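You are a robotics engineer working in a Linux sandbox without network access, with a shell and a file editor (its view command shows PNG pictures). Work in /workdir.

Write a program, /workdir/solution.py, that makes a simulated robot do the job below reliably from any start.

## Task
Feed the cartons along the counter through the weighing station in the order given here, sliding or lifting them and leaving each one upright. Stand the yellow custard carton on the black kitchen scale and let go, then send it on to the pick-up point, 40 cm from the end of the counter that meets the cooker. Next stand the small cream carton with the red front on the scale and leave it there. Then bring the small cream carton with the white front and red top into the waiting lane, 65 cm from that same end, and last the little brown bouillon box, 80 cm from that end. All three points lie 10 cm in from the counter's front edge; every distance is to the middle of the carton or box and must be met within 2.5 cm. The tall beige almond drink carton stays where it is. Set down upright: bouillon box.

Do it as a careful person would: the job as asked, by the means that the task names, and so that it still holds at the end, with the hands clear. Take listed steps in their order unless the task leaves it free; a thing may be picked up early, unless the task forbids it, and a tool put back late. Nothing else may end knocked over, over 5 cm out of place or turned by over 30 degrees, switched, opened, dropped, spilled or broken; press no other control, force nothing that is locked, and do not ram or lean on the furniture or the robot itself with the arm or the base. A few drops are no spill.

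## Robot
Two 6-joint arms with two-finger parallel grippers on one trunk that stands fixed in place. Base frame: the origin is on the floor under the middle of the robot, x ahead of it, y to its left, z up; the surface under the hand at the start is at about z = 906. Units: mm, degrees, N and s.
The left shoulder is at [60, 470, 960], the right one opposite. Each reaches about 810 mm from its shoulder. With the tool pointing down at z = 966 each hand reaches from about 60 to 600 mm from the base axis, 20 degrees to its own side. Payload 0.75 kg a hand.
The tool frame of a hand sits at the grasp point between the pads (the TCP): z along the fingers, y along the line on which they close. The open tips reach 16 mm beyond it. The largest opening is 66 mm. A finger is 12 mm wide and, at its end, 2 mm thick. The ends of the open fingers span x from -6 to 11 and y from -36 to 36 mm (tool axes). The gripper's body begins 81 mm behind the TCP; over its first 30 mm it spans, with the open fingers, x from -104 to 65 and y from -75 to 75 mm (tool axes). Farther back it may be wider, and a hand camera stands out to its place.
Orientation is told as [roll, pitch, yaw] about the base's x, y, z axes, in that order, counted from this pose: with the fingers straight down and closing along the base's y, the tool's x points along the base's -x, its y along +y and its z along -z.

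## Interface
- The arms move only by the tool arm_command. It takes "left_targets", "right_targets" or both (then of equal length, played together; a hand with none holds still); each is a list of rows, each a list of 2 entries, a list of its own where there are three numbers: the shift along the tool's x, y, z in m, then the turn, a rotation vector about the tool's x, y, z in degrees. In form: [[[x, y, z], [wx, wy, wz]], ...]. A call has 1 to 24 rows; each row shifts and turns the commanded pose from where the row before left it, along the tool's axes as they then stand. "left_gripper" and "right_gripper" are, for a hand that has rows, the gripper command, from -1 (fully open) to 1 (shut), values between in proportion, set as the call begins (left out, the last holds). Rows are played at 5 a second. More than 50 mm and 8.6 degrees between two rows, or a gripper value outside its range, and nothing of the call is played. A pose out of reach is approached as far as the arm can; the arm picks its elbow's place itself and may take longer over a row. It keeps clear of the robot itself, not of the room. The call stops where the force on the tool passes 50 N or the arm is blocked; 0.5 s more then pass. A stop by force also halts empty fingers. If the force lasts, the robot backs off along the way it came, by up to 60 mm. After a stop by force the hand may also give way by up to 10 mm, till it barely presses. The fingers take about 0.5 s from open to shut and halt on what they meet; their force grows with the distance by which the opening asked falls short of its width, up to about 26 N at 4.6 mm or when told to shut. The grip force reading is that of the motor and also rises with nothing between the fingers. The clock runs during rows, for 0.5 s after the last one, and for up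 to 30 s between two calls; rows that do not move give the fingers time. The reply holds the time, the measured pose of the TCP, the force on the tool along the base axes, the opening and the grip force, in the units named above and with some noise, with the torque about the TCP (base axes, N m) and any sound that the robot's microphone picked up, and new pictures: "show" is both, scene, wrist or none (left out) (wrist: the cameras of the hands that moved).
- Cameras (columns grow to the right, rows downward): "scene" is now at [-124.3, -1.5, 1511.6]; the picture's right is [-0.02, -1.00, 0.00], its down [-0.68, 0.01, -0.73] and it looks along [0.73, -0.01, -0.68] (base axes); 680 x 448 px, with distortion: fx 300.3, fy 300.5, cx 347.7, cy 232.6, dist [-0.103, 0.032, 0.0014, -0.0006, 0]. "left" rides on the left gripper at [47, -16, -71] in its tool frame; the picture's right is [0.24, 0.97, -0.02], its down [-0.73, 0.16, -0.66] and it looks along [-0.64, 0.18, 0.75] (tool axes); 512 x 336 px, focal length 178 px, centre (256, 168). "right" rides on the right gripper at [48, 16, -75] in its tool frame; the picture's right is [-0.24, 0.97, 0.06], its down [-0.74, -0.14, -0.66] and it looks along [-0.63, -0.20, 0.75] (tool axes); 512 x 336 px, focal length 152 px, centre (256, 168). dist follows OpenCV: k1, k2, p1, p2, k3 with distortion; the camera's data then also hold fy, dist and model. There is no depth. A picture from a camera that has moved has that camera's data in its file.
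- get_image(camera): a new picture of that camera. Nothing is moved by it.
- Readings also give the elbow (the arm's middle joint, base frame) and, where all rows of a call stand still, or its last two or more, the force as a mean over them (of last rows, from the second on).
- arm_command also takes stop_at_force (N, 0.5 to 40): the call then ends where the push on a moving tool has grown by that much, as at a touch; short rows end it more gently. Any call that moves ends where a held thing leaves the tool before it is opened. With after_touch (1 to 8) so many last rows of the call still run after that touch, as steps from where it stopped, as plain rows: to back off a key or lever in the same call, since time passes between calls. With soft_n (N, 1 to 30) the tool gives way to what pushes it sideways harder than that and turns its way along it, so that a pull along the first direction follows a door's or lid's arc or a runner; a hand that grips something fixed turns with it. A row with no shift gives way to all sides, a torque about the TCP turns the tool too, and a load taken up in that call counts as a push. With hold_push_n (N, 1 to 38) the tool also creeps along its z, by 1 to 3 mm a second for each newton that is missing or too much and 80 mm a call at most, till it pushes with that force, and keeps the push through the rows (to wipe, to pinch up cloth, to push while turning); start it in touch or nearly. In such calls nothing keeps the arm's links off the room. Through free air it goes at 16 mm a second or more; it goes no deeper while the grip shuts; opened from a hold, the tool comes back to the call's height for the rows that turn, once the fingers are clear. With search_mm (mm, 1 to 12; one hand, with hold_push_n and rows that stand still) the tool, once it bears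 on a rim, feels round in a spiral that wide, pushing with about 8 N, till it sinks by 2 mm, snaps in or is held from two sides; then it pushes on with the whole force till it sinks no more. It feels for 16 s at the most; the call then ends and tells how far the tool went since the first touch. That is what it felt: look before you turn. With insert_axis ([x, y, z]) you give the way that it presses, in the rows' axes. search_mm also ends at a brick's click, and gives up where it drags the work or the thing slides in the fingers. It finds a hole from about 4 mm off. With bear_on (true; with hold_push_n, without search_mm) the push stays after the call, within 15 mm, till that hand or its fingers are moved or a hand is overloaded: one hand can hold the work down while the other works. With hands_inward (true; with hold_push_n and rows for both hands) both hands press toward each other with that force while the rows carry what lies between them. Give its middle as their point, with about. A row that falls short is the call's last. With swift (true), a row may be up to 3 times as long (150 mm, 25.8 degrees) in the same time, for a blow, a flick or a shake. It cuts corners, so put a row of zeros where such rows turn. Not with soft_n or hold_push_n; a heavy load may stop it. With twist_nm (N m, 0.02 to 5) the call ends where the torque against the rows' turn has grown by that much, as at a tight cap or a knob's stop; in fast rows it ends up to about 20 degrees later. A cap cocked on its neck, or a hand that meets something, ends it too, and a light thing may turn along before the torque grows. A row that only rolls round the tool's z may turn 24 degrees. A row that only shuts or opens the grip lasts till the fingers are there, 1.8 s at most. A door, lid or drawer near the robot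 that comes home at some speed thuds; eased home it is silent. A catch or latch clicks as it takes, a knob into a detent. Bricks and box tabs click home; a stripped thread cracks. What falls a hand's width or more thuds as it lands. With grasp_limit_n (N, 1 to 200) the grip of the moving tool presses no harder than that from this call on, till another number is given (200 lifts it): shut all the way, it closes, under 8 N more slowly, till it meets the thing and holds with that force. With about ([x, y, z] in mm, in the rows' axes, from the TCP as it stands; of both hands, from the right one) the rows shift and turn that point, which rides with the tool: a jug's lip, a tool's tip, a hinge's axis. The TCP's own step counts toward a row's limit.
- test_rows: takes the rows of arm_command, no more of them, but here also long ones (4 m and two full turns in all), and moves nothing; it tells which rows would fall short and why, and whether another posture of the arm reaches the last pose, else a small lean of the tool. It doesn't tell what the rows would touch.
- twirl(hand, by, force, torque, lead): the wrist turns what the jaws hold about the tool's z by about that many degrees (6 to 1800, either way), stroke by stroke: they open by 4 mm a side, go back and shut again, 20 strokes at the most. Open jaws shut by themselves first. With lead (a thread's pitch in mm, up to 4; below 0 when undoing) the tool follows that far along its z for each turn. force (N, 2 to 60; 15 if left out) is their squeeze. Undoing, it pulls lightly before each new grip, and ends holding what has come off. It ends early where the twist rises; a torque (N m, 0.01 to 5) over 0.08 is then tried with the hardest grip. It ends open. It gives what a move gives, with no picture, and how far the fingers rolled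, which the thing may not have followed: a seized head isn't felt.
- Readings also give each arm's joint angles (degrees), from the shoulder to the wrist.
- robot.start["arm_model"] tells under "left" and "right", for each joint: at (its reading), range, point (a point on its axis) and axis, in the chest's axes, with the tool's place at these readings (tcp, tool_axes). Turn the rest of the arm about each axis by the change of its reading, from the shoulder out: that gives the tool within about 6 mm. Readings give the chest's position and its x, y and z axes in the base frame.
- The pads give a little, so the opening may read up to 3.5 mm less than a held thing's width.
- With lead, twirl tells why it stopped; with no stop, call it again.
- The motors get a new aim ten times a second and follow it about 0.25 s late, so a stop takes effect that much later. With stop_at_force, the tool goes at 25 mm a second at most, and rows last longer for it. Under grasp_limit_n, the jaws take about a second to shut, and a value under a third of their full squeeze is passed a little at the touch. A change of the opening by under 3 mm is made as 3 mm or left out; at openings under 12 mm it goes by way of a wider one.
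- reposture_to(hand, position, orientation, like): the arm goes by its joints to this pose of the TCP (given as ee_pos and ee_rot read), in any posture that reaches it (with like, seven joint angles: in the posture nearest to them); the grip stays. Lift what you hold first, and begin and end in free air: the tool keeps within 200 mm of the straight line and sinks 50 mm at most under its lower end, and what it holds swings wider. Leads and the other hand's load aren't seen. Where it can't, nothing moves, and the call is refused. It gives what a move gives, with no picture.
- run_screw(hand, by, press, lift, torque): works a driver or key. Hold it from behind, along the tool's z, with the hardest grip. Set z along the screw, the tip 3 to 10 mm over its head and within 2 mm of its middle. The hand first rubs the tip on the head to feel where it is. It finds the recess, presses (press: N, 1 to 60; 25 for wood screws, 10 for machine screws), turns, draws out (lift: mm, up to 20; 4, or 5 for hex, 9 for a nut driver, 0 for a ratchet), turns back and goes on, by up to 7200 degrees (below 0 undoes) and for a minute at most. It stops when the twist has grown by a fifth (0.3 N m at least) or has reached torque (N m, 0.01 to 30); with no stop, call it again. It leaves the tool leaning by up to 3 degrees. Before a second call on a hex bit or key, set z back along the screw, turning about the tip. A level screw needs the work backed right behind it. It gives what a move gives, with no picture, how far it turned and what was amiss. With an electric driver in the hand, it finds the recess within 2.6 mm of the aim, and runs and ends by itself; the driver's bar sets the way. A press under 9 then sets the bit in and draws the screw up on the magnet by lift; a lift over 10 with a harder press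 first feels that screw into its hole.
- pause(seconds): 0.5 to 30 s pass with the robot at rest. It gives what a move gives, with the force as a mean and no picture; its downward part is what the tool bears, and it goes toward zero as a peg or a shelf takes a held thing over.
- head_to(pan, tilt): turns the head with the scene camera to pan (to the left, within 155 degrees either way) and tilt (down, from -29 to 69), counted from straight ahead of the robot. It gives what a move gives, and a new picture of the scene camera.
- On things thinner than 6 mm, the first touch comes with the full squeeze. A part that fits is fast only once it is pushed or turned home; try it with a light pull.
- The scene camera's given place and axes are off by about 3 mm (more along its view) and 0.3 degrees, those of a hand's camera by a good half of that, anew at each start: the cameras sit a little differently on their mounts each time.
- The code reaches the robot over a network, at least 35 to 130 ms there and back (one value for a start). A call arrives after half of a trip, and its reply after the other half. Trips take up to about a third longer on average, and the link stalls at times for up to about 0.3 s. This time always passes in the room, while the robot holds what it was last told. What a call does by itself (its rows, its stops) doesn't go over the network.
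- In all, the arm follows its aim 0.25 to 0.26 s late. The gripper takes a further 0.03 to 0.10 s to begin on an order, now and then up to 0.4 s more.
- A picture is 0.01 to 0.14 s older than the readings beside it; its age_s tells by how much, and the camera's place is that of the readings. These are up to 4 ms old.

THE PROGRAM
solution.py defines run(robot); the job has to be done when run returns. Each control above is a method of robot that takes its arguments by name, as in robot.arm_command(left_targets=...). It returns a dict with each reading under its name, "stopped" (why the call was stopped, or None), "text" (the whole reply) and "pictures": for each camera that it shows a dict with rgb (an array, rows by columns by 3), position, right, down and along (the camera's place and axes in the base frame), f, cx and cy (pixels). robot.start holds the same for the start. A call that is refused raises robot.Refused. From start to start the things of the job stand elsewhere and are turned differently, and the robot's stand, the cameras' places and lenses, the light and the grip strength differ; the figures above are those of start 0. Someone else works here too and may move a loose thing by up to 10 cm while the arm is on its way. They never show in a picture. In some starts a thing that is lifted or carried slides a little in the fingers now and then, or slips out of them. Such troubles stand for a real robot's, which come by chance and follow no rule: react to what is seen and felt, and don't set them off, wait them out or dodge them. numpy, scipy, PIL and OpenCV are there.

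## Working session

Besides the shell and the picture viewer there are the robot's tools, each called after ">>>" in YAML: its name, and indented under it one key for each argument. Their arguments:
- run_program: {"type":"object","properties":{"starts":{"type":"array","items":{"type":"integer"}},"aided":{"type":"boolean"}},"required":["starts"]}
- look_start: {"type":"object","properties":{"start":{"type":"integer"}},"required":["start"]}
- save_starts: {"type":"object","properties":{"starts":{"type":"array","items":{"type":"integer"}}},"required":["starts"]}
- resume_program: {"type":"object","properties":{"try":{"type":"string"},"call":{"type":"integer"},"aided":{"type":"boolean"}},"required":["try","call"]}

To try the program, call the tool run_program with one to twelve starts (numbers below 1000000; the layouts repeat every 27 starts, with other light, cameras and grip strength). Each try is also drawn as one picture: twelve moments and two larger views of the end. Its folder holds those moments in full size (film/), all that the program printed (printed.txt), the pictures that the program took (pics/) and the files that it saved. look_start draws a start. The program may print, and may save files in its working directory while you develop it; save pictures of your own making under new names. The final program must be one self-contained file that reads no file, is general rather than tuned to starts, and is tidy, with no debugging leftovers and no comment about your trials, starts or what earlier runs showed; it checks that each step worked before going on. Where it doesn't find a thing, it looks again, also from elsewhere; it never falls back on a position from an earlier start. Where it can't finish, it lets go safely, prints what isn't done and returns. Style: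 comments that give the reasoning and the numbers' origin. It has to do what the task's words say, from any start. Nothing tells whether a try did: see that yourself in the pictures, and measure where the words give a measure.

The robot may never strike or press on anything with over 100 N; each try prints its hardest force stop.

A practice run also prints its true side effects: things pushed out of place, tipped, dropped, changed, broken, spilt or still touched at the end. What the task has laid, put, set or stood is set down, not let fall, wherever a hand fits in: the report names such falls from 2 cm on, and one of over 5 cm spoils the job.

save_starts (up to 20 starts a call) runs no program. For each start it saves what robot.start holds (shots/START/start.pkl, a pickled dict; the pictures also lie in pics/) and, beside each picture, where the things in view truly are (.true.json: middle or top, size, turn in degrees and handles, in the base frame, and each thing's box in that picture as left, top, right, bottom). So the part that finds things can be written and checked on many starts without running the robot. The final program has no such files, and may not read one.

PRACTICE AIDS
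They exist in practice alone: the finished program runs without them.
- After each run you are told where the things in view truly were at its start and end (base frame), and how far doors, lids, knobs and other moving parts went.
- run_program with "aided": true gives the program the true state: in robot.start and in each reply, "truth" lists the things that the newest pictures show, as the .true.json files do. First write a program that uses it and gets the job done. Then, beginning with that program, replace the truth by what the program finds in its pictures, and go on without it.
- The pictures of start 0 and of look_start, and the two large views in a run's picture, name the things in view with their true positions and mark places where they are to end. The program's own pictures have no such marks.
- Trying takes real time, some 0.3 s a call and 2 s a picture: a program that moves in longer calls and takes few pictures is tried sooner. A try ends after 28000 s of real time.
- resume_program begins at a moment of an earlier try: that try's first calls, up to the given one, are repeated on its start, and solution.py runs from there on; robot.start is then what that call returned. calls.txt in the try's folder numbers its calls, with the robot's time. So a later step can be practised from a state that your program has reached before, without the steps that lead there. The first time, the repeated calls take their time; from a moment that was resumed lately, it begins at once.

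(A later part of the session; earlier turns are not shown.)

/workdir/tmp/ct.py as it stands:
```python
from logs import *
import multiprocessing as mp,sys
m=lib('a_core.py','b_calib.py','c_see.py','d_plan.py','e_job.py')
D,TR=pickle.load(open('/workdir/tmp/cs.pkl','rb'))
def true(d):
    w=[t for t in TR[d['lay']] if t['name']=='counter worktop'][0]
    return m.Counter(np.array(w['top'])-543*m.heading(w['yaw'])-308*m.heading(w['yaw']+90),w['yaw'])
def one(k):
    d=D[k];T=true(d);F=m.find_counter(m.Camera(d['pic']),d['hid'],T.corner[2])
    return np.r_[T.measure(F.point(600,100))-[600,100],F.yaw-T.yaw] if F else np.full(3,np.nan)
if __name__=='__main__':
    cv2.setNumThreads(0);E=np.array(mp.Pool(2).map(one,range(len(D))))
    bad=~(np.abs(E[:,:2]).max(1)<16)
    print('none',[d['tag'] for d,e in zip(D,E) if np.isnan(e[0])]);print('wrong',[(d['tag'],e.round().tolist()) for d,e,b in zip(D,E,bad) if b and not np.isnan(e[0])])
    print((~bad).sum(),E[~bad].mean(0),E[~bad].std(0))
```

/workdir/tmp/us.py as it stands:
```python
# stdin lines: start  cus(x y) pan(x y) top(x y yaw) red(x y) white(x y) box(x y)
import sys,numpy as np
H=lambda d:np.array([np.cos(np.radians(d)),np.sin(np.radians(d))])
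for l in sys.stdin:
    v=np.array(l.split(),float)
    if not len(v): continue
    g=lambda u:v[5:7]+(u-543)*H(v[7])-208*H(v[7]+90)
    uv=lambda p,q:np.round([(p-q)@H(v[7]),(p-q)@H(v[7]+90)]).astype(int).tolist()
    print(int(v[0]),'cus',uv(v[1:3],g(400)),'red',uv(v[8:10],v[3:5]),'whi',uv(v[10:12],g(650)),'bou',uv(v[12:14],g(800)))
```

```bash
cd /workdir && sed -n 930,1380p solution.py
```

```text
                    move = Move(arm, kind, goal, tilt, azimuths, via, lift)
                    cost = base + self.carry_cost(move, start)
                    if cost < best[0]:
                        best = cost, move
        return best

    def plan(self, arms, kind, goal_for, relay):
        """The next move towards the goal. Where no arm reaches both ends with ease, the thing is first stood on
        a free spot of the counter, to be gripped anew or taken over by the other arm. `arms` maps each arm to
        the cost of calling on it."""
        start, best = self.places[kind], (30.0, None)   # a move that costs more would run into something
        for arm, fee in arms.items():
            cost, move = self.single(arm, kind, start, goal_for(arm), best[0] - fee)
            if move:
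                best = cost + fee, move
        again = 3.5   # what a second grip is worth in the costs above
        # The spots lie in front of the scale, where both arms reach, and leave the pick-up point free.
        spots = self.counter.point(*np.mgrid[485:700:65, 110:260:65]).reshape(-1, 3) if relay else []
        for spot in spots:
            ring = spot + 55 * heading(np.arange(0, 360, 30)) + 2 * UP
            if best[0] < again + 3 or self.crowding(ring, kind) > 0 or self.ground(ring).max() > spot[2] + 1:
                continue
            for second, second_fee in arms.items():
                rest = self.single(second, kind, np.r_[spot, start[3]], goal_for(second), best[0] - again - second_fee)
                for arm, fee in arms.items() if rest[1] else ():
                    extra = rest[0] + again + max(fee, second_fee)
                    cost, move = self.single(arm, kind, start, spot, best[0] - extra)
                    if move:
                        best = cost + extra, move
        if best[1] is None:
            raise Trouble(f"no clear way was found to move the {kind.name}")
        return best[1]


# ---------------------------------------------------------------- the job

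CREAMS = (RED_CREAM, WHITE_CREAM)
NEEDED = (CUSTARD, *CREAMS, BOUILLON, SCALE)
PAN = "the scale"
# From the task: what goes where, in order; a number is the distance from the cooker's end, 100 mm in from the edge.
STEPS = [(CUSTARD, PAN), (CUSTARD, 400), (RED_CREAM, PAN), (WHITE_CREAM, 650), (BOUILLON, 800)]


class Job:
    """The steps of the task, with what has been seen of the room so far."""

    PARK = 1180.0   # the TCP's height when it is to be out of the way: over every carton and the pot on the cooker
    GENTLE = 6      # N; enough to hold the 80 g box, and too little to dent card
    FOUND = 0.36    # a thing counts as found with this share of its contrast; blur and shade take up to half of it
    THERE = 0.3     # a little less will do where the thing is expected
    # A perfect fit has a strength of about 40. The least that counts is higher for the plain things, which a stain
    # or a shadow may resemble, and lowest for the mere obstacles, which are better assumed than missed.
    LEAST = {BOUILLON: 14, SCALE: 12, CUSTARD: 12, WHITE_CREAM: 11, RED_CREAM: 10, BLENDER: 8, ALMOND: 8}

    def __init__(self, robot):
        self.robot = robot
        self.left, self.right = self.arms = Arm(robot, "left"), Arm(robot, "right")
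        self.calibration = Calibration()
        self.counter = self.planner = self.backdrop = self.move = None
        self.granite = {}   # the counter's colour in the scene camera and in those of the calibrated arms
        self.places = {}    # where each kind of thing was last seen
        self.higher = 0.0   # how much higher than it looks the cap of the carton in turn has been felt to be

    # ------------------------------------------------------------ pictures

    def scene_shot(self, picture=None):
        """The scene camera with a new picture, and what the arms hide of it."""
        picture = picture or self.robot.get_image(camera="scene")["pictures"]["scene"]
        camera = self.calibration.scene_camera(picture)
        return camera, outline(camera, self.left.solids() + self.right.solids())

    def hand_shot(self, arm):
        """The hand's camera with a new picture, and what the gripper hides of it."""
        camera = arm.camera(self.robot.get_image(camera=arm.side)["pictures"][arm.side], arm.q)
        return camera, outline(camera, arm.solids()[-5:-1])

    def scene_look(self):
        return Look(*self.scene_shot(), self.granite["scene"])

    def hand_look(self, arm):
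        return Look(*self.hand_shot(arm), self.granite[arm.side])

    def granite_colour(self, shots):
        """The median colour of the counter's front strip, which is mostly bare."""
        spots = self.counter.point(*np.mgrid[50:1000:5, 20:250:5])
        return np.median(np.vstack([camera.sample(camera.picture["rgb"], spots)[camera.sample(1 - hidden, spots) > 0]
                                    for camera, hidden in shots]), 0)

    # ------------------------------------------------------------ finding things

    def others(self, but):
        """The packs that may hide a part of this thing."""
        return [kind.solid(place) for kind, place in self.places.items() if kind not in (but, SCALE, BLENDER)]

    def standing(self, kind, place):
        """The place, with the foot on whatever lies under it."""
        z = self.counter.corner[2] if kind is SCALE else self.planner.ground(place[:3])
        return np.r_[place[:2], z, place[3]]

    def fits(self, looks, kind, guesses):
        """The guesses, refined in all looks: those that are free spots of the counter, the strongest first."""
        good = []
        for guess in guesses:
            place, strength, share = refine(looks, kind, self.standing(kind, guess), self.others(kind))
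            u, v = self.counter.measure(place)
            taken = any(np.linalg.norm((place - there)[:2]) < kind.half.min() + other.half.min() - 12
                        for other, there in self.places.items() if SCALE not in (kind, other) and other is not kind)
            # The red carton has no outline against the blender, and the pale one hardly any against the wall.
            faint = kind is RED_CREAM or (kind is ALMOND and v > 350)
            seen = share > (0.2 if faint else self.FOUND) and strength > self.LEAST[kind]
            if seen and 30 < u < Counter.LENGTH + 60 and 0 < v < Counter.DEPTH and not taken:
                good.append((strength, self.standing(kind, place)))
        return sorted(good, key=lambda fit: -fit[0])

    def search(self, looks):
        """Seeks every thing whose place isn't known, all over the counter."""
        def guesses(kind):
            found = []
            for look in looks:
                # Neighbouring seeds are about 8 degrees apart, as seen from the head or from a hand.
                spacing = 120 if look.camera.position[2] > self.PARK + 200 else 55
                grid = np.mgrid[130:Counter.LENGTH + 60:spacing, 40:Counter.DEPTH - 30:spacing]
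                found += candidates(look, kind, self.counter.point(*grid).reshape(-1, 3), spacing, 4)
            return found

        for kind in (SCALE, CUSTARD, *CREAMS, BOUILLON, BLENDER, ALMOND):
            if kind in self.places:
                continue
            if kind in CREAMS and not any(cream in self.places for cream in CREAMS):
                # The two look much alike from the side, so each is tried at every spot and the best pair is taken.
                spots = [place + [0, 0, 0, yaw] for cream in CREAMS for place in guesses(cream) for yaw in (0, 90)]
                reds, whites = (self.fits(looks, cream, spots) for cream in CREAMS)
                pairs = [(red[0] + white[0], red[1], white[1]) for red in reds for white in whites
                         if np.linalg.norm((red[1] - white[1])[:2]) > 45]
                if pairs:
                    self.places.update(zip(CREAMS, max(pairs, key=lambda pair: pair[0])[1:]))
            elif kind is not WHITE_CREAM or RED_CREAM in self.places:
                for _, place in self.fits(looks, kind, guesses(kind))[:1]:
                    self.places[kind] = place

    def recheck(self, looks, kinds=NEEDED):
        """Measures anew the things that the looks show, and forgets those that are no longer where they were."""
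        for kind in [kind for kind in kinds if kind in self.places]:
            place = self.places[kind]
            showing = [look for look in looks if in_view(look, kind, place, self.others(kind))]
            if showing:
                fits = self.fits(showing, kind, [place] + candidates(showing[0], kind, [place[:3]], 50, 3))
                strength, share = agreement(windows_on(showing, kind, place, self.others(kind)), place)
                if fits and strength < 0.8 * fits[0][0]:   # a lesser gain is noise: 10 mm off, a fit loses a quarter
                    self.places[kind] = fits[0][1]
                elif not fits and share < self.THERE:
                    del self.places[kind]

    def missing(self):
        return [kind for kind in NEEDED if kind not in self.places]

    def find_missing(self, looks=()):
        """Seeks lost things in the looks at hand, then with the arms out of the way, then from the right hand."""
        if self.missing() and looks:
            self.search(looks)
        if self.missing():
            for arm in self.arms:
                self.park(arm)
            looks = [self.scene_look()]
            self.recheck(looks)
            self.search(looks)
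        for u in (850, 600, 1000, 400):   # along the front edge, 10 cm higher than the caps, looking in
            pose = np.r_[self.counter.point(u, -60) + 240 * UP, self.counter.yaw + 90, 15]
            if self.missing() and self.right.strain(pose) < 4:
                self.travel(self.right, pose)
                self.search([self.scene_look(), self.hand_look(self.right)])
        if self.missing():
            raise Trouble("not found standing: " + ", ".join(kind.name for kind in self.missing()))

    # ------------------------------------------------------------ getting ready

    def prepare(self):
        """Finds the counter, calibrates the scene camera and the right arm, and finds the things."""
        for arm in self.arms:
            self.park(arm)
        for pan in (0, -35, 30, -65):   # the robot may stand askew to the counter
            shot = self.scene_shot(self.robot.head_to(pan=pan, tilt=45)["pictures"]["scene"])
            self.counter = find_counter(*shot, self.calibration.level)
            if self.counter:
                break
        else:
            raise Trouble("the counter's front edge and end were not found")
        # Half way between both ends of the counter, the head has all of it in one picture.
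        pan = bearing(self.counter.point(np.array([0, Counter.LENGTH - 20]), 100) - shot[0].position).mean()
        camera, hidden = self.backdrop = self.scene_shot(self.robot.head_to(pan=pan, tilt=45)["pictures"]["scene"])
        self.counter = find_counter(camera, hidden, self.calibration.level) or self.counter
        self.planner = Planner(self.counter, self.places)
        self.granite["scene"] = self.granite_colour([self.backdrop])
        self.search([Look(camera, hidden, self.granite["scene"])])
        looks = self.calibrate(self.right)
        # With the camera's error known, the counter and the things are measured once more.
        camera = self.calibration.scene_camera(camera.picture)
        self.counter = find_counter(camera, hidden, self.calibration.level) or find_counter(
            self.calibration.scene_camera(shot[0].picture), shot[1], self.calibration.level)
        if not self.counter:
            raise Trouble("the counter's front edge and end were lost")
        self.planner = Planner(self.counter, self.places)
        obstacles = {kind: place for kind, place in self.places.items() if kind not in NEEDED}
        self.places.clear()
        self.search([Look(camera, hidden, self.granite["scene"])] + looks)
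        self.places.update({**obstacles, **self.places})
        self.find_missing([self.scene_look()])

    def calibrate(self, arm):
        """Shows the hand's camera the bare front of the counter, and gives the looks that face the things.
        The poses are well above the caps and differ in every joint, so that five of them tell the joints' offsets
        apart. The last three stand in for any that are blocked or show too little granite."""
        ahead = bearing(self.counter.point(515 - 165 * arm.outward, 250) - arm.shoulder)   # a third along, own side
        inward, shots = -arm.outward, []
        scene, scene_clear = self.backdrop[0].picture, 1 - self.backdrop[1].astype(np.float32)
        for radius, swing, height, twist, tilt in (
                (395, 0, 240, 0, -5), (455, 20, 200, -40, 5), (465, 25, 200, 0, 50), (400, 15, 200, 55, 10),
                (250, -10, 210, 15, 30), (330, 25, 230, -15, 15), (420, 35, 210, 20, 0), (300, 5, 200, 35, 0)):
            pose = arm.polar(radius, ahead + inward * swing, self.calibration.level + height, inward * twist, tilt)
            if len(shots) < 5 and self.planner.cost(arm, pose[None]) < 3:
                self.travel(arm, pose)
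                camera, hidden = self.hand_shot(arm)
                if self.calibration.add(arm, camera.picture, scene, scene_clear):
                    self.calibration.fit(arm, with_scene=arm is self.right)
                    shots.append((camera.picture, arm.q.copy(), hidden))
        if len(shots) < 3:
            raise Trouble(f"the {arm.side} arm could not be calibrated on the counter")
        shots = [(arm.camera(picture, q), hidden) for picture, q, hidden in shots]
        self.granite[arm.side] = self.granite_colour(shots)
        return [Look(*shot, self.granite[arm.side]) for shot in shots
                if abs(wrap(bearing(shot[0].axes[:, 2]) - self.counter.yaw - 90)) < 45]

    # ------------------------------------------------------------ moving the empty hands

    def drawn_in(self, arm, pose):
        """A pose close to the shoulder and high up, on the bearing of the given one."""
        return arm.polar(200, bearing(pose[:3] - arm.hand * tool_axes(pose)[:, 2] - arm.shoulder), self.PARK)

    def park(self, arm):
        """Folds the arm out to its own side, where it hides nothing of the counter."""
        goal = arm.polar(200, 45 if arm is self.left else -90, self.PARK)
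        if np.linalg.norm(arm.pose()[:3] - goal[:3]) > 50:
            self.go_through(arm, [self.drawn_in(arm, arm.pose()), goal])

    def go_through(self, arm, stops):
        stops = [arm.pose()] + stops
        arm.follow(np.vstack([arm.arc(a, b) for a, b in zip(stops, stops[1:])]))

    def travel(self, arm, goal):
        """Takes the hand to a pose over the counter: directly if that way is clear, else drawn in."""
        self.park(self.left if arm is self.right else self.right)
        now = arm.pose()
        ways = [[goal], [self.drawn_in(arm, goal), goal], [self.drawn_in(arm, now), self.drawn_in(arm, goal), goal]]

        def cost(way):
            poses = np.vstack([arm.arc(a, b) for a, b in zip([now] + way, way)])
            stray = self.counter.measure(now)[0] > Counter.LENGTH - 20   # past the far end stands the microwave
            return self.planner.cost(arm, poses) + len(way) + 20 * (stray and len(way) == 1)

        self.go_through(arm, min(ways, key=cost))

    # ------------------------------------------------------------ moving a thing

    def goal(self, where, arm=None):
        """The goal's point. An arm at a stretch aims up to 14 mm short of the middle of the 140 mm pan."""
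        if where is not PAN:
            return self.counter.point(where, 100)
        pan = on_scale(self.places[SCALE], 0, 18)   # the display takes up the front
        if arm is None:
            return pan
        return arm.nearer(pan, np.clip(arm.reach(pan) - 670, 0, 14))

    def miss(self, kind, where):
        """How far from its goal the thing was last seen."""
        return np.linalg.norm((self.places[kind][:3] - self.goal(where))[:2])

    def deliver(self, kind, where):
        """Moves a thing until it is seen standing at its goal. Half of the 25 mm that are allowed is kept for the
        cameras' error, less after three carries. Within 22 mm of the pan's middle a carton is wholly on it."""
        carries, self.higher = 0, 0.0
        for _ in range(14):   # room for a hand-over and several mishaps
            self.find_missing()
            if self.miss(kind, where) < (22 if where is PAN else 12 if carries < 3 else 20):
                return
            fees = {arm: 0 if arm.side in self.granite else 1.5 for arm in self.arms}   # calibrating takes time
            move = self.move = self.planner.plan(fees, kind, lambda arm: self.goal(where, arm), relay=carries < 4)
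            try:
                if move.arm.side not in self.granite:
                    self.calibrate(move.arm)
                planned = dict(self.places)
                far = self.look_over(move)
                if not self.stand_as(planned):
                    continue
                if self.pick(move, far) and self.still_clear(kind, planned):
                    carries += 1
                    self.carry(move)
            except Stop as stop:
                print(f"The {move.arm.side} arm stopped while moving the {kind.name}: {stop}")
            self.let_go(move)
        raise Trouble(f"the {kind.name} did not get to its place")

    def look_over(self, move):
        """Brings the hand near the thing, sees where everything stands by now, and gives the hand's look."""
        arm, kind = move.arm, move.kind
        self.travel(arm, move.pose(self.places[kind], FAR))
        arm.settle(move.pose(self.places[kind], FAR), 25, 25)
        far, scene = self.hand_look(arm), self.scene_look()
        self.recheck([scene, far], [other for other in NEEDED if other is not kind])
        self.recheck([far], [kind])
        if self.missing():
            self.search([scene, far])
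        return far

    def stand_as(self, planned):
        """Whether everything is within the 15 mm of its planned place that a move has to spare."""
        return all(kind in self.places and np.linalg.norm((self.places[kind] - planned[kind])[:2]) < 15
                   for kind in NEEDED)

    def still_clear(self, held, planned):
        """A last look before the lift, in case someone has moved the scale or a neighbour meanwhile."""
        self.recheck([self.scene_look()], [kind for kind in NEEDED if kind is not held])
        return self.stand_as(planned)

    def pick(self, move, far):
        """Goes in for the grip, with a last look on the way; tells whether the thing is held."""
        arm, kind, place = move.arm, move.kind, self.places[move.kind]
        arm.line(move.pose(place, NEAR), 20)
        near, others = self.hand_look(arm), self.others(kind)
        seen = max((refine([near, far], kind, guess, others, free_height=kind.capped)
                    for guess in [place] + candidates(near, kind, [place[:3]], 30, 2)), key=lambda fit: fit[1])[0]
        # If the thing is gone, or farther off than the way in allows for, the move is planned anew.
        share = agreement(windows_on([near], kind, seen, others), seen)[1]
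        if share < self.THERE or np.linalg.norm((seen - place)[:3]) > 12:
            return False
        self.places[kind] = self.standing(kind, seen)
        seen[2] += self.higher
        arm.line(move.pose(seen, 0.05), 12)
        # The pads are 12 mm wide and a cap is 11 mm high, so little may be missed.
        if not arm.settle(move.pose(seen, 0), 2.5, 1.5 if kind.capped else 4, tries=8):
            return False
        arm.grip(1, self.GENTLE)
        if kind.capped and arm.holds():   # only the hard cap may get the full squeeze
            arm.grip(1)
        elif kind.capped and arm.gap >= 30:   # the fingers have met the carton's top, 2 mm under their aim
            self.higher = min(self.higher + 2, 6)
        return arm.holds()

    def carry(self, move):
        """Lifts the thing just clear, takes it along its route and sets it down."""
        arm, kind, start = move.arm, move.kind, self.places[move.kind]
        grip, slid = arm.pose(), self.planner.slid(arm, start)
        feet, azimuths = self.planner.route(move, slid)
        azimuths += wrap(grip[3] - azimuths[0])

        def holding(foot, azimuth):   # as high over the foot as the hand is now
            return approach(kind, foot + (foot_under(kind, grip) - start[:3]) * UP, azimuth, grip[4])

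        poses = np.array([holding(*step) for step in zip(feet, azimuths)])
        down = holding(move.goal - UP, azimuths[-1])   # 1 mm lower than the ground, so that the thing stands
        arm.load = kind.weight
        try:
            if np.linalg.norm(slid - start) > 3:
                arm.line(holding(slid[:3] + 3 * UP, grip[3]), 4)   # slowly and pulling up, so that it doesn't tip
            self.take_along(arm, kind, poses)
            arm.line(arm.eased(down), 6)
            arm.settle(down, 8, 3.5, tries=3)   # loosely, so as not to drag or press what already stands
        finally:
            now = arm.pose()
            self.places[kind] = self.standing(kind, np.r_[foot_under(kind, now), start[3] + now[3] - grip[3]])

    def take_along(self, arm, kind, poses):
        """Raises the load to the first pose and follows the rest. Far out, the friction of the joints and of a
        sagging load can read as 50 N and stop the arm. It then goes on in half steps, as the thing may hang over
        the scale's edge, and later lifts are made nearer to the shoulder."""
        for tries_left in (3, 2, 1, 0):
            try:
                arm.line(arm.eased(poses[0]), 6)
                arm.settle(poses[0], 5, 3.5)    # before the carry the height matters most
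                for leg in self.planner.legs(kind, poses[1:]):
                    arm.follow(leg)
                arm.settle(poses[-1], 3.5, 9)   # and before setting down, the place
                return
            except Stop:
                if not (arm.holds() and tries_left):
                    raise
            self.planner.lifting_reach = max(self.planner.lifting_reach - 20, 635)
            poses = poses[np.linalg.norm((poses[:-1] - arm.pose())[:, :2], axis=1).argmin():]
            if tries_left == 3:
                poses = np.insert(poses, range(1, len(poses)), (poses[:-1] + poses[1:]) / 2, 0)

    def let_go(self, move):
        """Opens the hand, draws it back, and looks where the thing stands. After a stop on the way, the thing
        is first lowered to the ground right where it is."""
        arm, kind, now = move.arm, move.kind, move.arm.pose()
        foot = self.standing(kind, np.r_[foot_under(kind, now), 0])
        with suppress(Stop):
            if arm.load and arm.holds() and foot_under(kind, now)[2] > foot[2] + 6:
                arm.line(approach(kind, foot, now[3], now[4]), 6)
            elif arm.gap < 19:   # the thing has slipped out, and opening fingers must not meet its top
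                arm.line(now + [0, 0, 20, 0, 0], 10)
        with suppress(Stop):
            arm.grip(-1)
        if np.linalg.norm((foot - self.places[kind])[:2]) < 60:   # the thing may be between the fingers
            with suppress(Stop):
                arm.line(approach(kind, self.places[kind], now[3], now[4], FAR), 20)
        if arm.side in self.granite:
            look = self.hand_look(arm)
            self.recheck([look], [kind])
            self.find_missing([look])

    def review(self):
        """With the hands clear, sees whether every thing is still in its place, and puts back what isn't.
        The head's view is coarser than the hand's, so it is allowed some mm more than `deliver` allows."""
        for _ in range(3):
            for arm in self.arms:
                self.park(arm)
            look = self.scene_look()
            self.recheck([look])
            self.find_missing([look])
            astray = [step for step in STEPS[1:] if self.miss(*step) > (28 if step[1] is PAN else 20)]
            if not astray:
                return
            for step in astray:
                self.deliver(*step)
        raise Trouble("no longer in its place: " + ", ".join(kind.name for kind, _ in astray))

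    def give_up(self):
        """Sets down what is still held and takes the hands out of the way."""
        with suppress(Trouble, self.robot.Refused):
            if self.move and self.move.arm.gap < 60:
                self.let_go(self.move)
        for arm in self.arms:
            with suppress(Trouble, self.robot.Refused):
                self.park(arm)


def run(robot):
    job, done = Job(robot), 0
    try:
        job.prepare()
        for step in STEPS:
            job.deliver(*step)
            done += 1
        job.review()
    except Exception as trouble:   # whatever went wrong, the hand must not be left holding something
        print(f"Stopped: {trouble}.")
        for kind, where in STEPS[done:]:
            print(f"Not done: {kind.name} to {where if where is PAN else f'the point {where} mm from the cooker'}.")
        job.give_up()
```

```bash
cd /workdir/tmp && cat cw.py && time python3 cw.py r72_1 s200 r57_1 s203
```

```text
from ct import *
def truths(d,T):
    g=lambda n:[t for t in TR[d['lay']] if t['name']==n];Z=T.corner[2];pl=lambda t:np.r_[t['centre'][:2],Z,t['yaw']]
    cr=sorted(g('light cream carton'),key=lambda t:T.measure(np.array(t['centre']))[0]);t=g('kitchen scale pan')[0]
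    P={m.CUSTARD:pl(g('custard carton')[0]),m.RED_CREAM:pl(cr[0]),m.WHITE_CREAM:pl(cr[-1]),m.BOUILLON:pl(g('bouillon box')[0]),m.SCALE:np.r_[np.array(t['top'])-18*m.heading(t['yaw']+90)-17.7*m.UP,t['yaw']]}
    if g('blender lid'): P[m.BLENDER]=pl(g('blender lid')[0])
    return P
def mkjob(d):
    T=true(d);j=m.Job.__new__(m.Job);j.counter=T;j.places={};j.planner=m.Planner(T,j.places);c=m.Camera(d['pic'])
    return j,m.Look(c,d['hid'],j.granite_colour([(c,d['hid'])])),truths(d,T)
def one(k):
    d=D[k];j,look,P=mkjob(d);j.search([look]);out=[];sh={}
    for kind,p in P.items():
        oth=[q.solid(x) for q,x in P.items() if q not in(kind,m.SCALE,m.BLENDER)]
        cover=m.outline(look.camera,[kind.solid(p)]);vis=1-d['hid'][cover>0].mean() if cover.any() else 0
        px=look.camera.project(kind.solid(p));vis*=((px>0)&(px<look.camera.size)).all(1).mean()
        if kind in j.places:
            e=j.places[kind]-p;dy=abs(m.wrap(e[3]*360/kind.period))*kind.period/360
            if np.hypot(*e[:2])>(22 if kind in m.NEEDED else 35) or dy>25: out.append(f'{kind.name[:3]} off {np.hypot(*e[:2]):.0f} yaw {dy:.0f} vis {vis:.1f}')
            elif vis>.9: sh[kind.name[:3]]=m.agreement(m.windows_on([look],kind,j.places[kind],oth),j.places[kind])
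        elif vis>0.6: out.append(f'{kind.name[:3]} MISSING vis {vis:.1f}')
    return d['tag'],out,sh,(j.counter.measure(j.places[m.ALMOND]) if m.ALMOND in j.places else None)
if __name__=='__main__':
    cv2.setNumThreads(0);K=[k for k,d in enumerate(D) if not sys.argv[1:] or d['tag'] in sys.argv[1:]]
    R=mp.Pool(2).map(one,K,1);pickle.dump(R,open('cw.pkl','wb'))
    for t,o,_,_ in R:
        if o: print(t,'; '.join(o))
    for n in('cus','red','whi','bou','sca','ble'):
        A=np.array([r[2][n] for r in R if n in r[2]])
        if len(A): print(n,len(A),'strength',np.percentile(A[:,0],[0,5,50]),'share',np.percentile(100*A[:,1],[0,5,50]))
cus 3 strength [30.1 30.4 33.4] share [69.2 69.5 72.1]
red 3 strength [12.8 13.  14.6] share [36.8 37.  39.2]
whi 3 strength [22.4 22.6 24.2] share [56.  56.7 63.2]
bou 3 strength [20.8 21.  22.9] share [48.5 49.1 54.7]
sca 3 strength [19.4 19.7 21.8] share [59.9 60.5 65.5]
ble 2 strength [11.9 12.  13.2] share [63.7 64.2 69.1]
real	0m19.383s
user	0m35.497s
sys	0m1.025s
```

>>> run_program:
  starts: [72,325,326,330]

```text
start 72: the program ran to its end; ended at 315 s after 140 calls; force stops 0; side effects: none; picture: runs/030_start72/film.png
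truly, at the start (base frame, mm): custard carton middle [487.0, -136.0, 982.0], turned -99.0 degrees; kitchen scale pan top [578.0, 46.0, 934.0], turned -106.0 degrees; counter worktop top [561.0, -88.0, 916.0], turned -94.0 degrees; light cream carton middle [510.0, -228.0, 982.0], turned 103.0 degrees; light cream carton middle [451.0, -357.0, 982.0], turned 85.0 degrees; bouillon box middle [324.0, -400.0, 952.0], turned -94.0 degrees; lid middle [451.0, -357.0, 1047.0], turned 85.0 degrees; lid middle [510.0, -228.0, 1047.0], turned 103.0 degrees; saucepan lid middle [448.0, 631.0, 1051.0], turned -4.0 degrees; lid middle [487.0, -136.0, 1047.0], turned -99.0 degrees; saucepan middle [531.0, 626.0, 985.0], turned -4.0 degrees; blender jug middle [583.0, -438.0, 1168.0], turned -109.0 degrees; cooker oven dial middle [280.0, 561.0, 839.0], turned to 0.0 degrees (shut 0.0, open 260.0); blender lid middle [591.0, -414.0, 1278.0], turned -109.0 degrees; blender middle [591.0, -414.0, 991.0], turned -109.0 degrees; cooker front right knob middle [287.0, 677.0, 839.0], turned to 0.0 degrees (shut 0.0, open 160.0)
truly, at the end (base frame, mm): custard carton middle [357.0, 72.0, 982.0], turned -68.0 degrees; kitchen scale pan top [578.0, 46.0, 934.0], turned -106.0 degrees; counter worktop top [561.0, -88.0, 916.0], turned -94.0 degrees; light cream carton middle [570.0, 32.0, 1000.0], turned 150.0 degrees; light cream carton middle [342.0, -184.0, 982.0], turned 114.0 degrees; bouillon box middle [336.0, -333.0, 952.0], turned -95.0 degrees; saucepan lid middle [448.0, 631.0, 1051.0], turned -4.0 degrees; mug middle [-71.0, -792.0, 963.0], turned 35.0 degrees; saucepan middle [531.0, 626.0, 985.0], turned -4.0 degrees; cooker oven dial middle [280.0, 561.0, 839.0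], turned to 0.0 degrees (shut 0.0, open 260.0); cooker front right knob middle [287.0, 677.0, 839.0], turned to 0.0 degrees (shut 0.0, open 160.0); sponge middle [-222.0, -770.0, 932.0]; cooker back right knob middle [295.0, 793.0, 839.0], turned to 0.0 degrees (shut 0.0, open 160.0); kettle switch middle [-111.0, -960.0, 954.0], turned to 0.0 degrees (shut 0.0, open 14.0); kettle lid middle [-65.0, -1061.0, 1130.0], turned to -0.0 degrees (shut 0.0, open 82.0)
truly, parts that move: cooker oven dial turns from 0 (shut) to 260 (open) degrees: 0 at the start, 0 to 0 on the way, 0 at the end; cooker front right knob turns from 0 (shut) to 160 (open) degrees: 0 at the start, 0 to 0 on the way, 0 at the end; cooker back right knob turns from 0 (shut) to 160 (open) degrees: 0 at the start, 0 to 0 on the way, 0 at the end; blender speed dial turns from 0 (shut) to 120 (open) degrees: 0 at the start, 0 to 0 on the way, 0 at the end; kitchen scale tare button slides from 0 (shut) to 2 (open) mm: -0 at the start, -0 to -0 on the way, -0 at the end; top counter drawer slides from 0 (shut) to 475 (open) mm: 0 at the start, 0 to 0 on the way, 0 at the end; kettle lid turns from 0 (shut) to 82 (open) degrees: -0 at the start, -0 to -0 on the way, -0 at the end; kettle switch turns from 0 (shut) to 14 (open) degrees: 0 at the start, 0 to 0 on the way, 0 at the end
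The left arm stopped while moving the custard carton: stopped in row 5 (left hand): the held thing left the tool; the commanded pose is now the measured one

start 325: the program ran to its end; ended at 239 s after 110 calls; force stops 0; side effects: none; picture: runs/030_start325/film.png
truly, at the start (base frame, mm): custard carton middle [531.0, -215.0, 968.0], turned -98.0 degrees; kitchen scale pan top [623.0, -43.0, 920.0], turned -92.0 degrees; counter worktop top [564.0, -112.0, 902.0], turned -91.0 degrees; light cream carton middle [548.0, -318.0, 968.0], turned -54.0 degrees; light cream carton middle [493.0, -411.0, 968.0], turned 46.0 degrees; bouillon box middle [362.0, -462.0, 938.0], turned -91.0 degrees; saucepan lid middle [423.0, 602.0, 1037.0], turned -1.0 degrees; lid middle [493.0, -411.0, 1033.0], turned 46.0 degrees; saucepan middle [506.0, 600.0, 971.0], turned -1.0 degrees; lid middle [548.0, -318.0, 1033.0], turned -54.0 degrees; blender speed dial middle [543.0, -558.0, 986.0], turned to 0.0 degrees (shut 0.0, open 120.0); lid middle [531.0, -215.0, 1033.0], turned -98.0 degrees; cooker oven dial middle [258.0, 525.0, 825.0], turned to 0.0 degrees (shut 0.0, open 260.0); blender jug middle [635.0, -531.0, 1154.0], turned -59.0 degrees; blender lid middle [622.0, -510.0, 1264.0], turned -59.0 degrees; cooker front right knob middle [260.0, 642.0, 825.0], turned to 0.0 degrees (shut 0.0, open 160.0)
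truly, at the end (base frame, mm): custard carton middle [355.0, 29.0, 968.0], turned -45.0 degrees; counter worktop top [564.0, -112.0, 902.0], turned -91.0 degrees; light cream carton middle [611.0, -51.0, 986.0], turned 3.0 degrees; light cream carton middle [349.0, -216.0, 968.0], turned 102.0 degrees; bouillon box middle [345.0, -365.0, 938.0], turned -117.0 degrees; saucepan lid middle [423.0, 602.0, 1037.0], turned -1.0 degrees; mug middle [-25.0, -811.0, 949.0], turned -44.0 degrees; saucepan middle [506.0, 600.0, 971.0], turned -1.0 degrees; cooker front right knob middle [260.0, 642.0, 825.0], turned to 0.0 degrees (shut 0.0, open 160.0); cooker oven dial middle [258.0, 525.0, 825.0], turned to 0.0 degrees (shut 0.0, open 260.0); sponge middle [-190.0, -825.0, 918.0]; cooker back right knob middle [263.0, 758.0, 825.0], turned to 0.0 degrees (shut 0.0, open 160.0); kettle switch middle [-72.0, -1011.0, 940.0], turned to 0.0 degrees (shut 0.0, open 14.0); kettle lid middle [-22.0, -1109.0, 1116.0], turned to -0.0 degrees (shut 0.0, open 82.0); cooker back left knob middle [266.0, 874.0, 825.0], turned to 0.0 degrees (shut 0.0, open 160.0)
truly, parts that move: blender speed dial turns from 0 (shut) to 120 (open) degrees: 0 at the start, 0 to 0 on the way, 0 at the end; cooker oven dial turns from 0 (shut) to 260 (open) degrees: 0 at the start, 0 to 0 on the way, 0 at the end; cooker front right knob turns from 0 (shut) to 160 (open) degrees: 0 at the start, 0 to 0 on the way, 0 at the end; cooker back right knob turns from 0 (shut) to 160 (open) degrees: 0 at the start, 0 to 0 on the way, 0 at the end; cooker back left knob turns from 0 (shut) to 160 (open) degrees: 0 at the start, 0 to 0 on the way, 0 at the end; kitchen scale tare button slides from 0 (shut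) to 2 (open) mm: -0 at the start, -0 to -0 on the way, -0 at the end; top counter drawer slides from 0 (shut) to 475 (open) mm: 0 at the start, 0 to 0 on the way, 0 at the end; kettle switch turns from 0 (shut) to 14 (open) degrees: 0 at the start, 0 to 0 on the way, 0 at the end

start 326: the program ran to its end; ended at 448 s after 174 calls; force stops 0; side effects: none; picture: runs/030_start326/film.png
truly, at the start (base frame, mm): custard carton middle [675.0, -92.0, 980.0], turned -92.0 degrees; kitchen scale pan top [693.0, 78.0, 932.0], turned -82.0 degrees; counter worktop top [632.0, -15.0, 914.0], turned -84.0 degrees; light cream carton middle [675.0, -217.0, 980.0], turned -69.0 degrees; light cream carton middle [646.0, -339.0, 980.0], turned -125.0 degrees; bouillon box middle [547.0, -410.0, 950.0], turned -84.0 degrees; lid middle [646.0, -339.0, 1045.0], turned -125.0 degrees; lid middle [675.0, -217.0, 1045.0], turned -69.0 degrees; lid middle [675.0, -92.0, 1045.0], turned -92.0 degrees; blender speed dial middle [739.0, -266.0, 998.0], turned to 0.0 degrees (shut 0.0, open 120.0); kitchen scale middle [675.0, 76.0, 923.0], turned -82.0 degrees
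truly, at the end (base frame, mm): custard carton middle [409.0, 108.0, 980.0], turned -93.0 degrees; kitchen scale pan top [693.0, 78.0, 932.0], turned -82.0 degrees; counter worktop top [632.0, -15.0, 914.0], turned -84.0 degrees; light cream carton middle [686.0, 83.0, 998.0], turned -60.0 degrees; light cream carton middle [434.0, -146.0, 980.0], turned -97.0 degrees; bouillon box middle [445.0, -296.0, 950.0], turned -112.0 degrees; saucepan lid middle [404.0, 676.0, 1049.0], turned 6.0 degrees; sponge middle [-29.0, -815.0, 930.0]; saucepan middle [487.0, 684.0, 983.0], turned 6.0 degrees; mug middle [144.0, -875.0, 961.0], turned 41.0 degrees; cooker oven dial middle [249.0, 580.0, 837.0], turned to 0.0 degrees (shut 0.0, open 260.0); cooker front right knob middle [238.0, 696.0, 837.0], turned to 0.0 degrees (shut 0.0, open 160.0); kettle switch middle [111.0, -985.0, 952.0], turned to 0.0 degrees (shut 0.0, open 14.0); cooker back right knob middle [226.0, 812.0, 837.0], turned to 0.0 degrees (shut 0.0, open 160.0); kettle lid middle [172.0, -1076.0, 1128.0], turned to -0.0 degrees (shut 0.0, open 82.0)
truly, parts that move: blender speed dial turns from 0 (shut) to 120 (open) degrees: 0 at the start, 0 to 0 on the way, 0 at the end; cooker oven dial turns from 0 (shut) to 260 (open) degrees: 0 at the start, 0 to 0 on the way, 0 at the end; cooker front right knob turns from 0 (shut) to 160 (open) degrees: 0 at the start, 0 to 0 on the way, 0 at the end; cooker back right knob turns from 0 (shut) to 160 (open) degrees: 0 at the start, 0 to 0 on the way, 0 at the end; kitchen scale tare button slides from 0 (shut) to 2 (open) mm: -0 at the start, -0 to -0 on the way, -0 at the end; top counter drawer slides from 0 (shut) to 475 (open) mm: 0 at the start, 0 to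 0 on the way, 0 at the end; kettle lid turns from 0 (shut) to 82 (open) degrees: -0 at the start, -0 to -0 on the way, -0 at the end; kettle switch turns from 0 (shut) to 14 (open) degrees: 0 at the start, 0 to 0 on the way, 0 at the end

start 330: the program ran to its end; ended at 242 s after 111 calls; force stops 0; side effects: none; picture: runs/030_start330/film.png
truly, at the start (base frame, mm): custard carton middle [489.0, -244.0, 975.0], turned -76.0 degrees; kitchen scale pan top [603.0, -64.0, 926.0], turned -81.0 degrees; counter worktop top [564.0, -121.0, 908.0], turned -95.0 degrees; light cream carton middle [467.0, -383.0, 975.0], turned -14.0 degrees; light cream carton middle [432.0, -463.0, 975.0], turned 130.0 degrees; bouillon box middle [325.0, -490.0, 944.0], turned -95.0 degrees; lid middle [467.0, -383.0, 1039.0], turned -14.0 degrees; lid middle [489.0, -244.0, 1039.0], turned -76.0 degrees; saucepan lid middle [475.0, 600.0, 1043.0], turned -5.0 degrees; saucepan middle [558.0, 592.0, 977.0], turned -5.0 degrees; cooker oven dial middle [304.0, 536.0, 831.0], turned to 0.0 degrees (shut 0.0, open 260.0); blender speed dial middle [520.0, -502.0, 993.0], turned to 0.0 degrees (shut 0.0, open 120.0); kitchen scale tare button middle [508.0, -134.0, 927.0], slid to -0.0 (shut 0.0, open 2.0); cooker front right knob middle [316.0, 652.0, 831.0], turned to 0.0 degrees (shut 0.0, open 160.0); blender jug middle [582.0, -575.0, 1161.0], turned -125.0 degrees; blender lid middle [596.0, -555.0, 1270.0], turned -125.0 degrees
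truly, at the end (base frame, mm): custard carton middle [372.0, 37.0, 975.0], turned -51.0 degrees; kitchen scale pan top [603.0, -64.0, 926.0], turned -81.0 degrees; counter worktop top [564.0, -121.0, 908.0], turned -95.0 degrees; light cream carton middle [599.0, -73.0, 993.0], turned 57.0 degrees; light cream carton middle [343.0, -211.0, 975.0], turned 171.0 degrees; bouillon box middle [331.0, -357.0, 944.0], turned -96.0 degrees; mug middle [-42.0, -756.0, 956.0], turned 1.0 degrees; saucepan lid middle [475.0, 600.0, 1043.0], turned -5.0 degrees; saucepan middle [558.0, 592.0, 977.0], turned -5.0 degrees; cooker front right knob middle [316.0, 652.0, 831.0], turned to 0.0 degrees (shut 0.0, open 160.0); cooker oven dial middle [304.0, 536.0, 831.0], turned to 0.0 degrees (shut 0.0, open 260.0); cooker back right knob middle [327.0, 768.0, 831.0], turned to 0.0 degrees (shut 0.0, open 160.0); sponge middle [-240.0, -778.0, 924.0]; kettle switch middle [-135.0, -972.0, 946.0], turned to 0.0 degrees (shut 0.0, open 14.0); kettle lid middle [-93.0, -1074.0, 1123.0], turned to -0.0 degrees (shut 0.0, open 82.0)
truly, parts that move: cooker oven dial turns from 0 (shut) to 260 (open) degrees: 0 at the start, 0 to 0 on the way, 0 at the end; blender speed dial turns from 0 (shut) to 120 (open) degrees: 0 at the start, 0 to 0 on the way, 0 at the end; kitchen scale tare button slides from 0 (shut) to 2 (open) mm: -0 at the start, -0 to -0 on the way, -0 at the end; cooker front right knob turns from 0 (shut) to 160 (open) degrees: 0 at the start, 0 to 0 on the way, 0 at the end; cooker back right knob turns from 0 (shut) to 160 (open) degrees: 0 at the start, 0 to 0 on the way, 0 at the end; top counter drawer slides from 0 (shut) to 475 (open) mm: 0 at the start, 0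 to 0 on the way, 0 at the end; kettle switch turns from 0 (shut) to 14 (open) degrees: 0 at the start, 0 to 0 on the way, 0 at the end; kettle lid turns from 0 (shut) to 82 (open) degrees: -0 at the start, -0 to -0 on the way, -0 at the end
```

```bash
cd /workdir && python3 tmp/us.py <<E
72 357 72 578 46 561 -88 -94 570 32 342 -184 336 -333
325 355 29 623 -43 564 -112 -91 611 -51 349 -216 345 -365
326 409 108 693 78 632 -15 -84 686 83 434 -146 445 -296
330 372 37 603 -64 564 -121 -95 599 -73 343 -211 331 -357
E
for s in 72 325 326 330; do echo == $s; cat runs/030_start$s/printed.txt; done; md5sum solution.py
```

```text
72 cus [-2, -7] red [15, -7] whi [4, -4] bou [3, 1]
325 cus [6, -3] red [8, -12] whi [1, -5] bou [0, -7]
326 cus [-3, -1] red [-6, -6] whi [3, -3] bou [3, -7]
330 cus [2, 3] red [9, -3] whi [2, -4] bou [-2, -4]
== 72
The left arm stopped while moving the custard carton: stopped in row 5 (left hand): the held thing left the tool; the commanded pose is now the measured one
== 325
== 326
== 330
b7eedadab045f243625c3b109b18825b  solution.py
```

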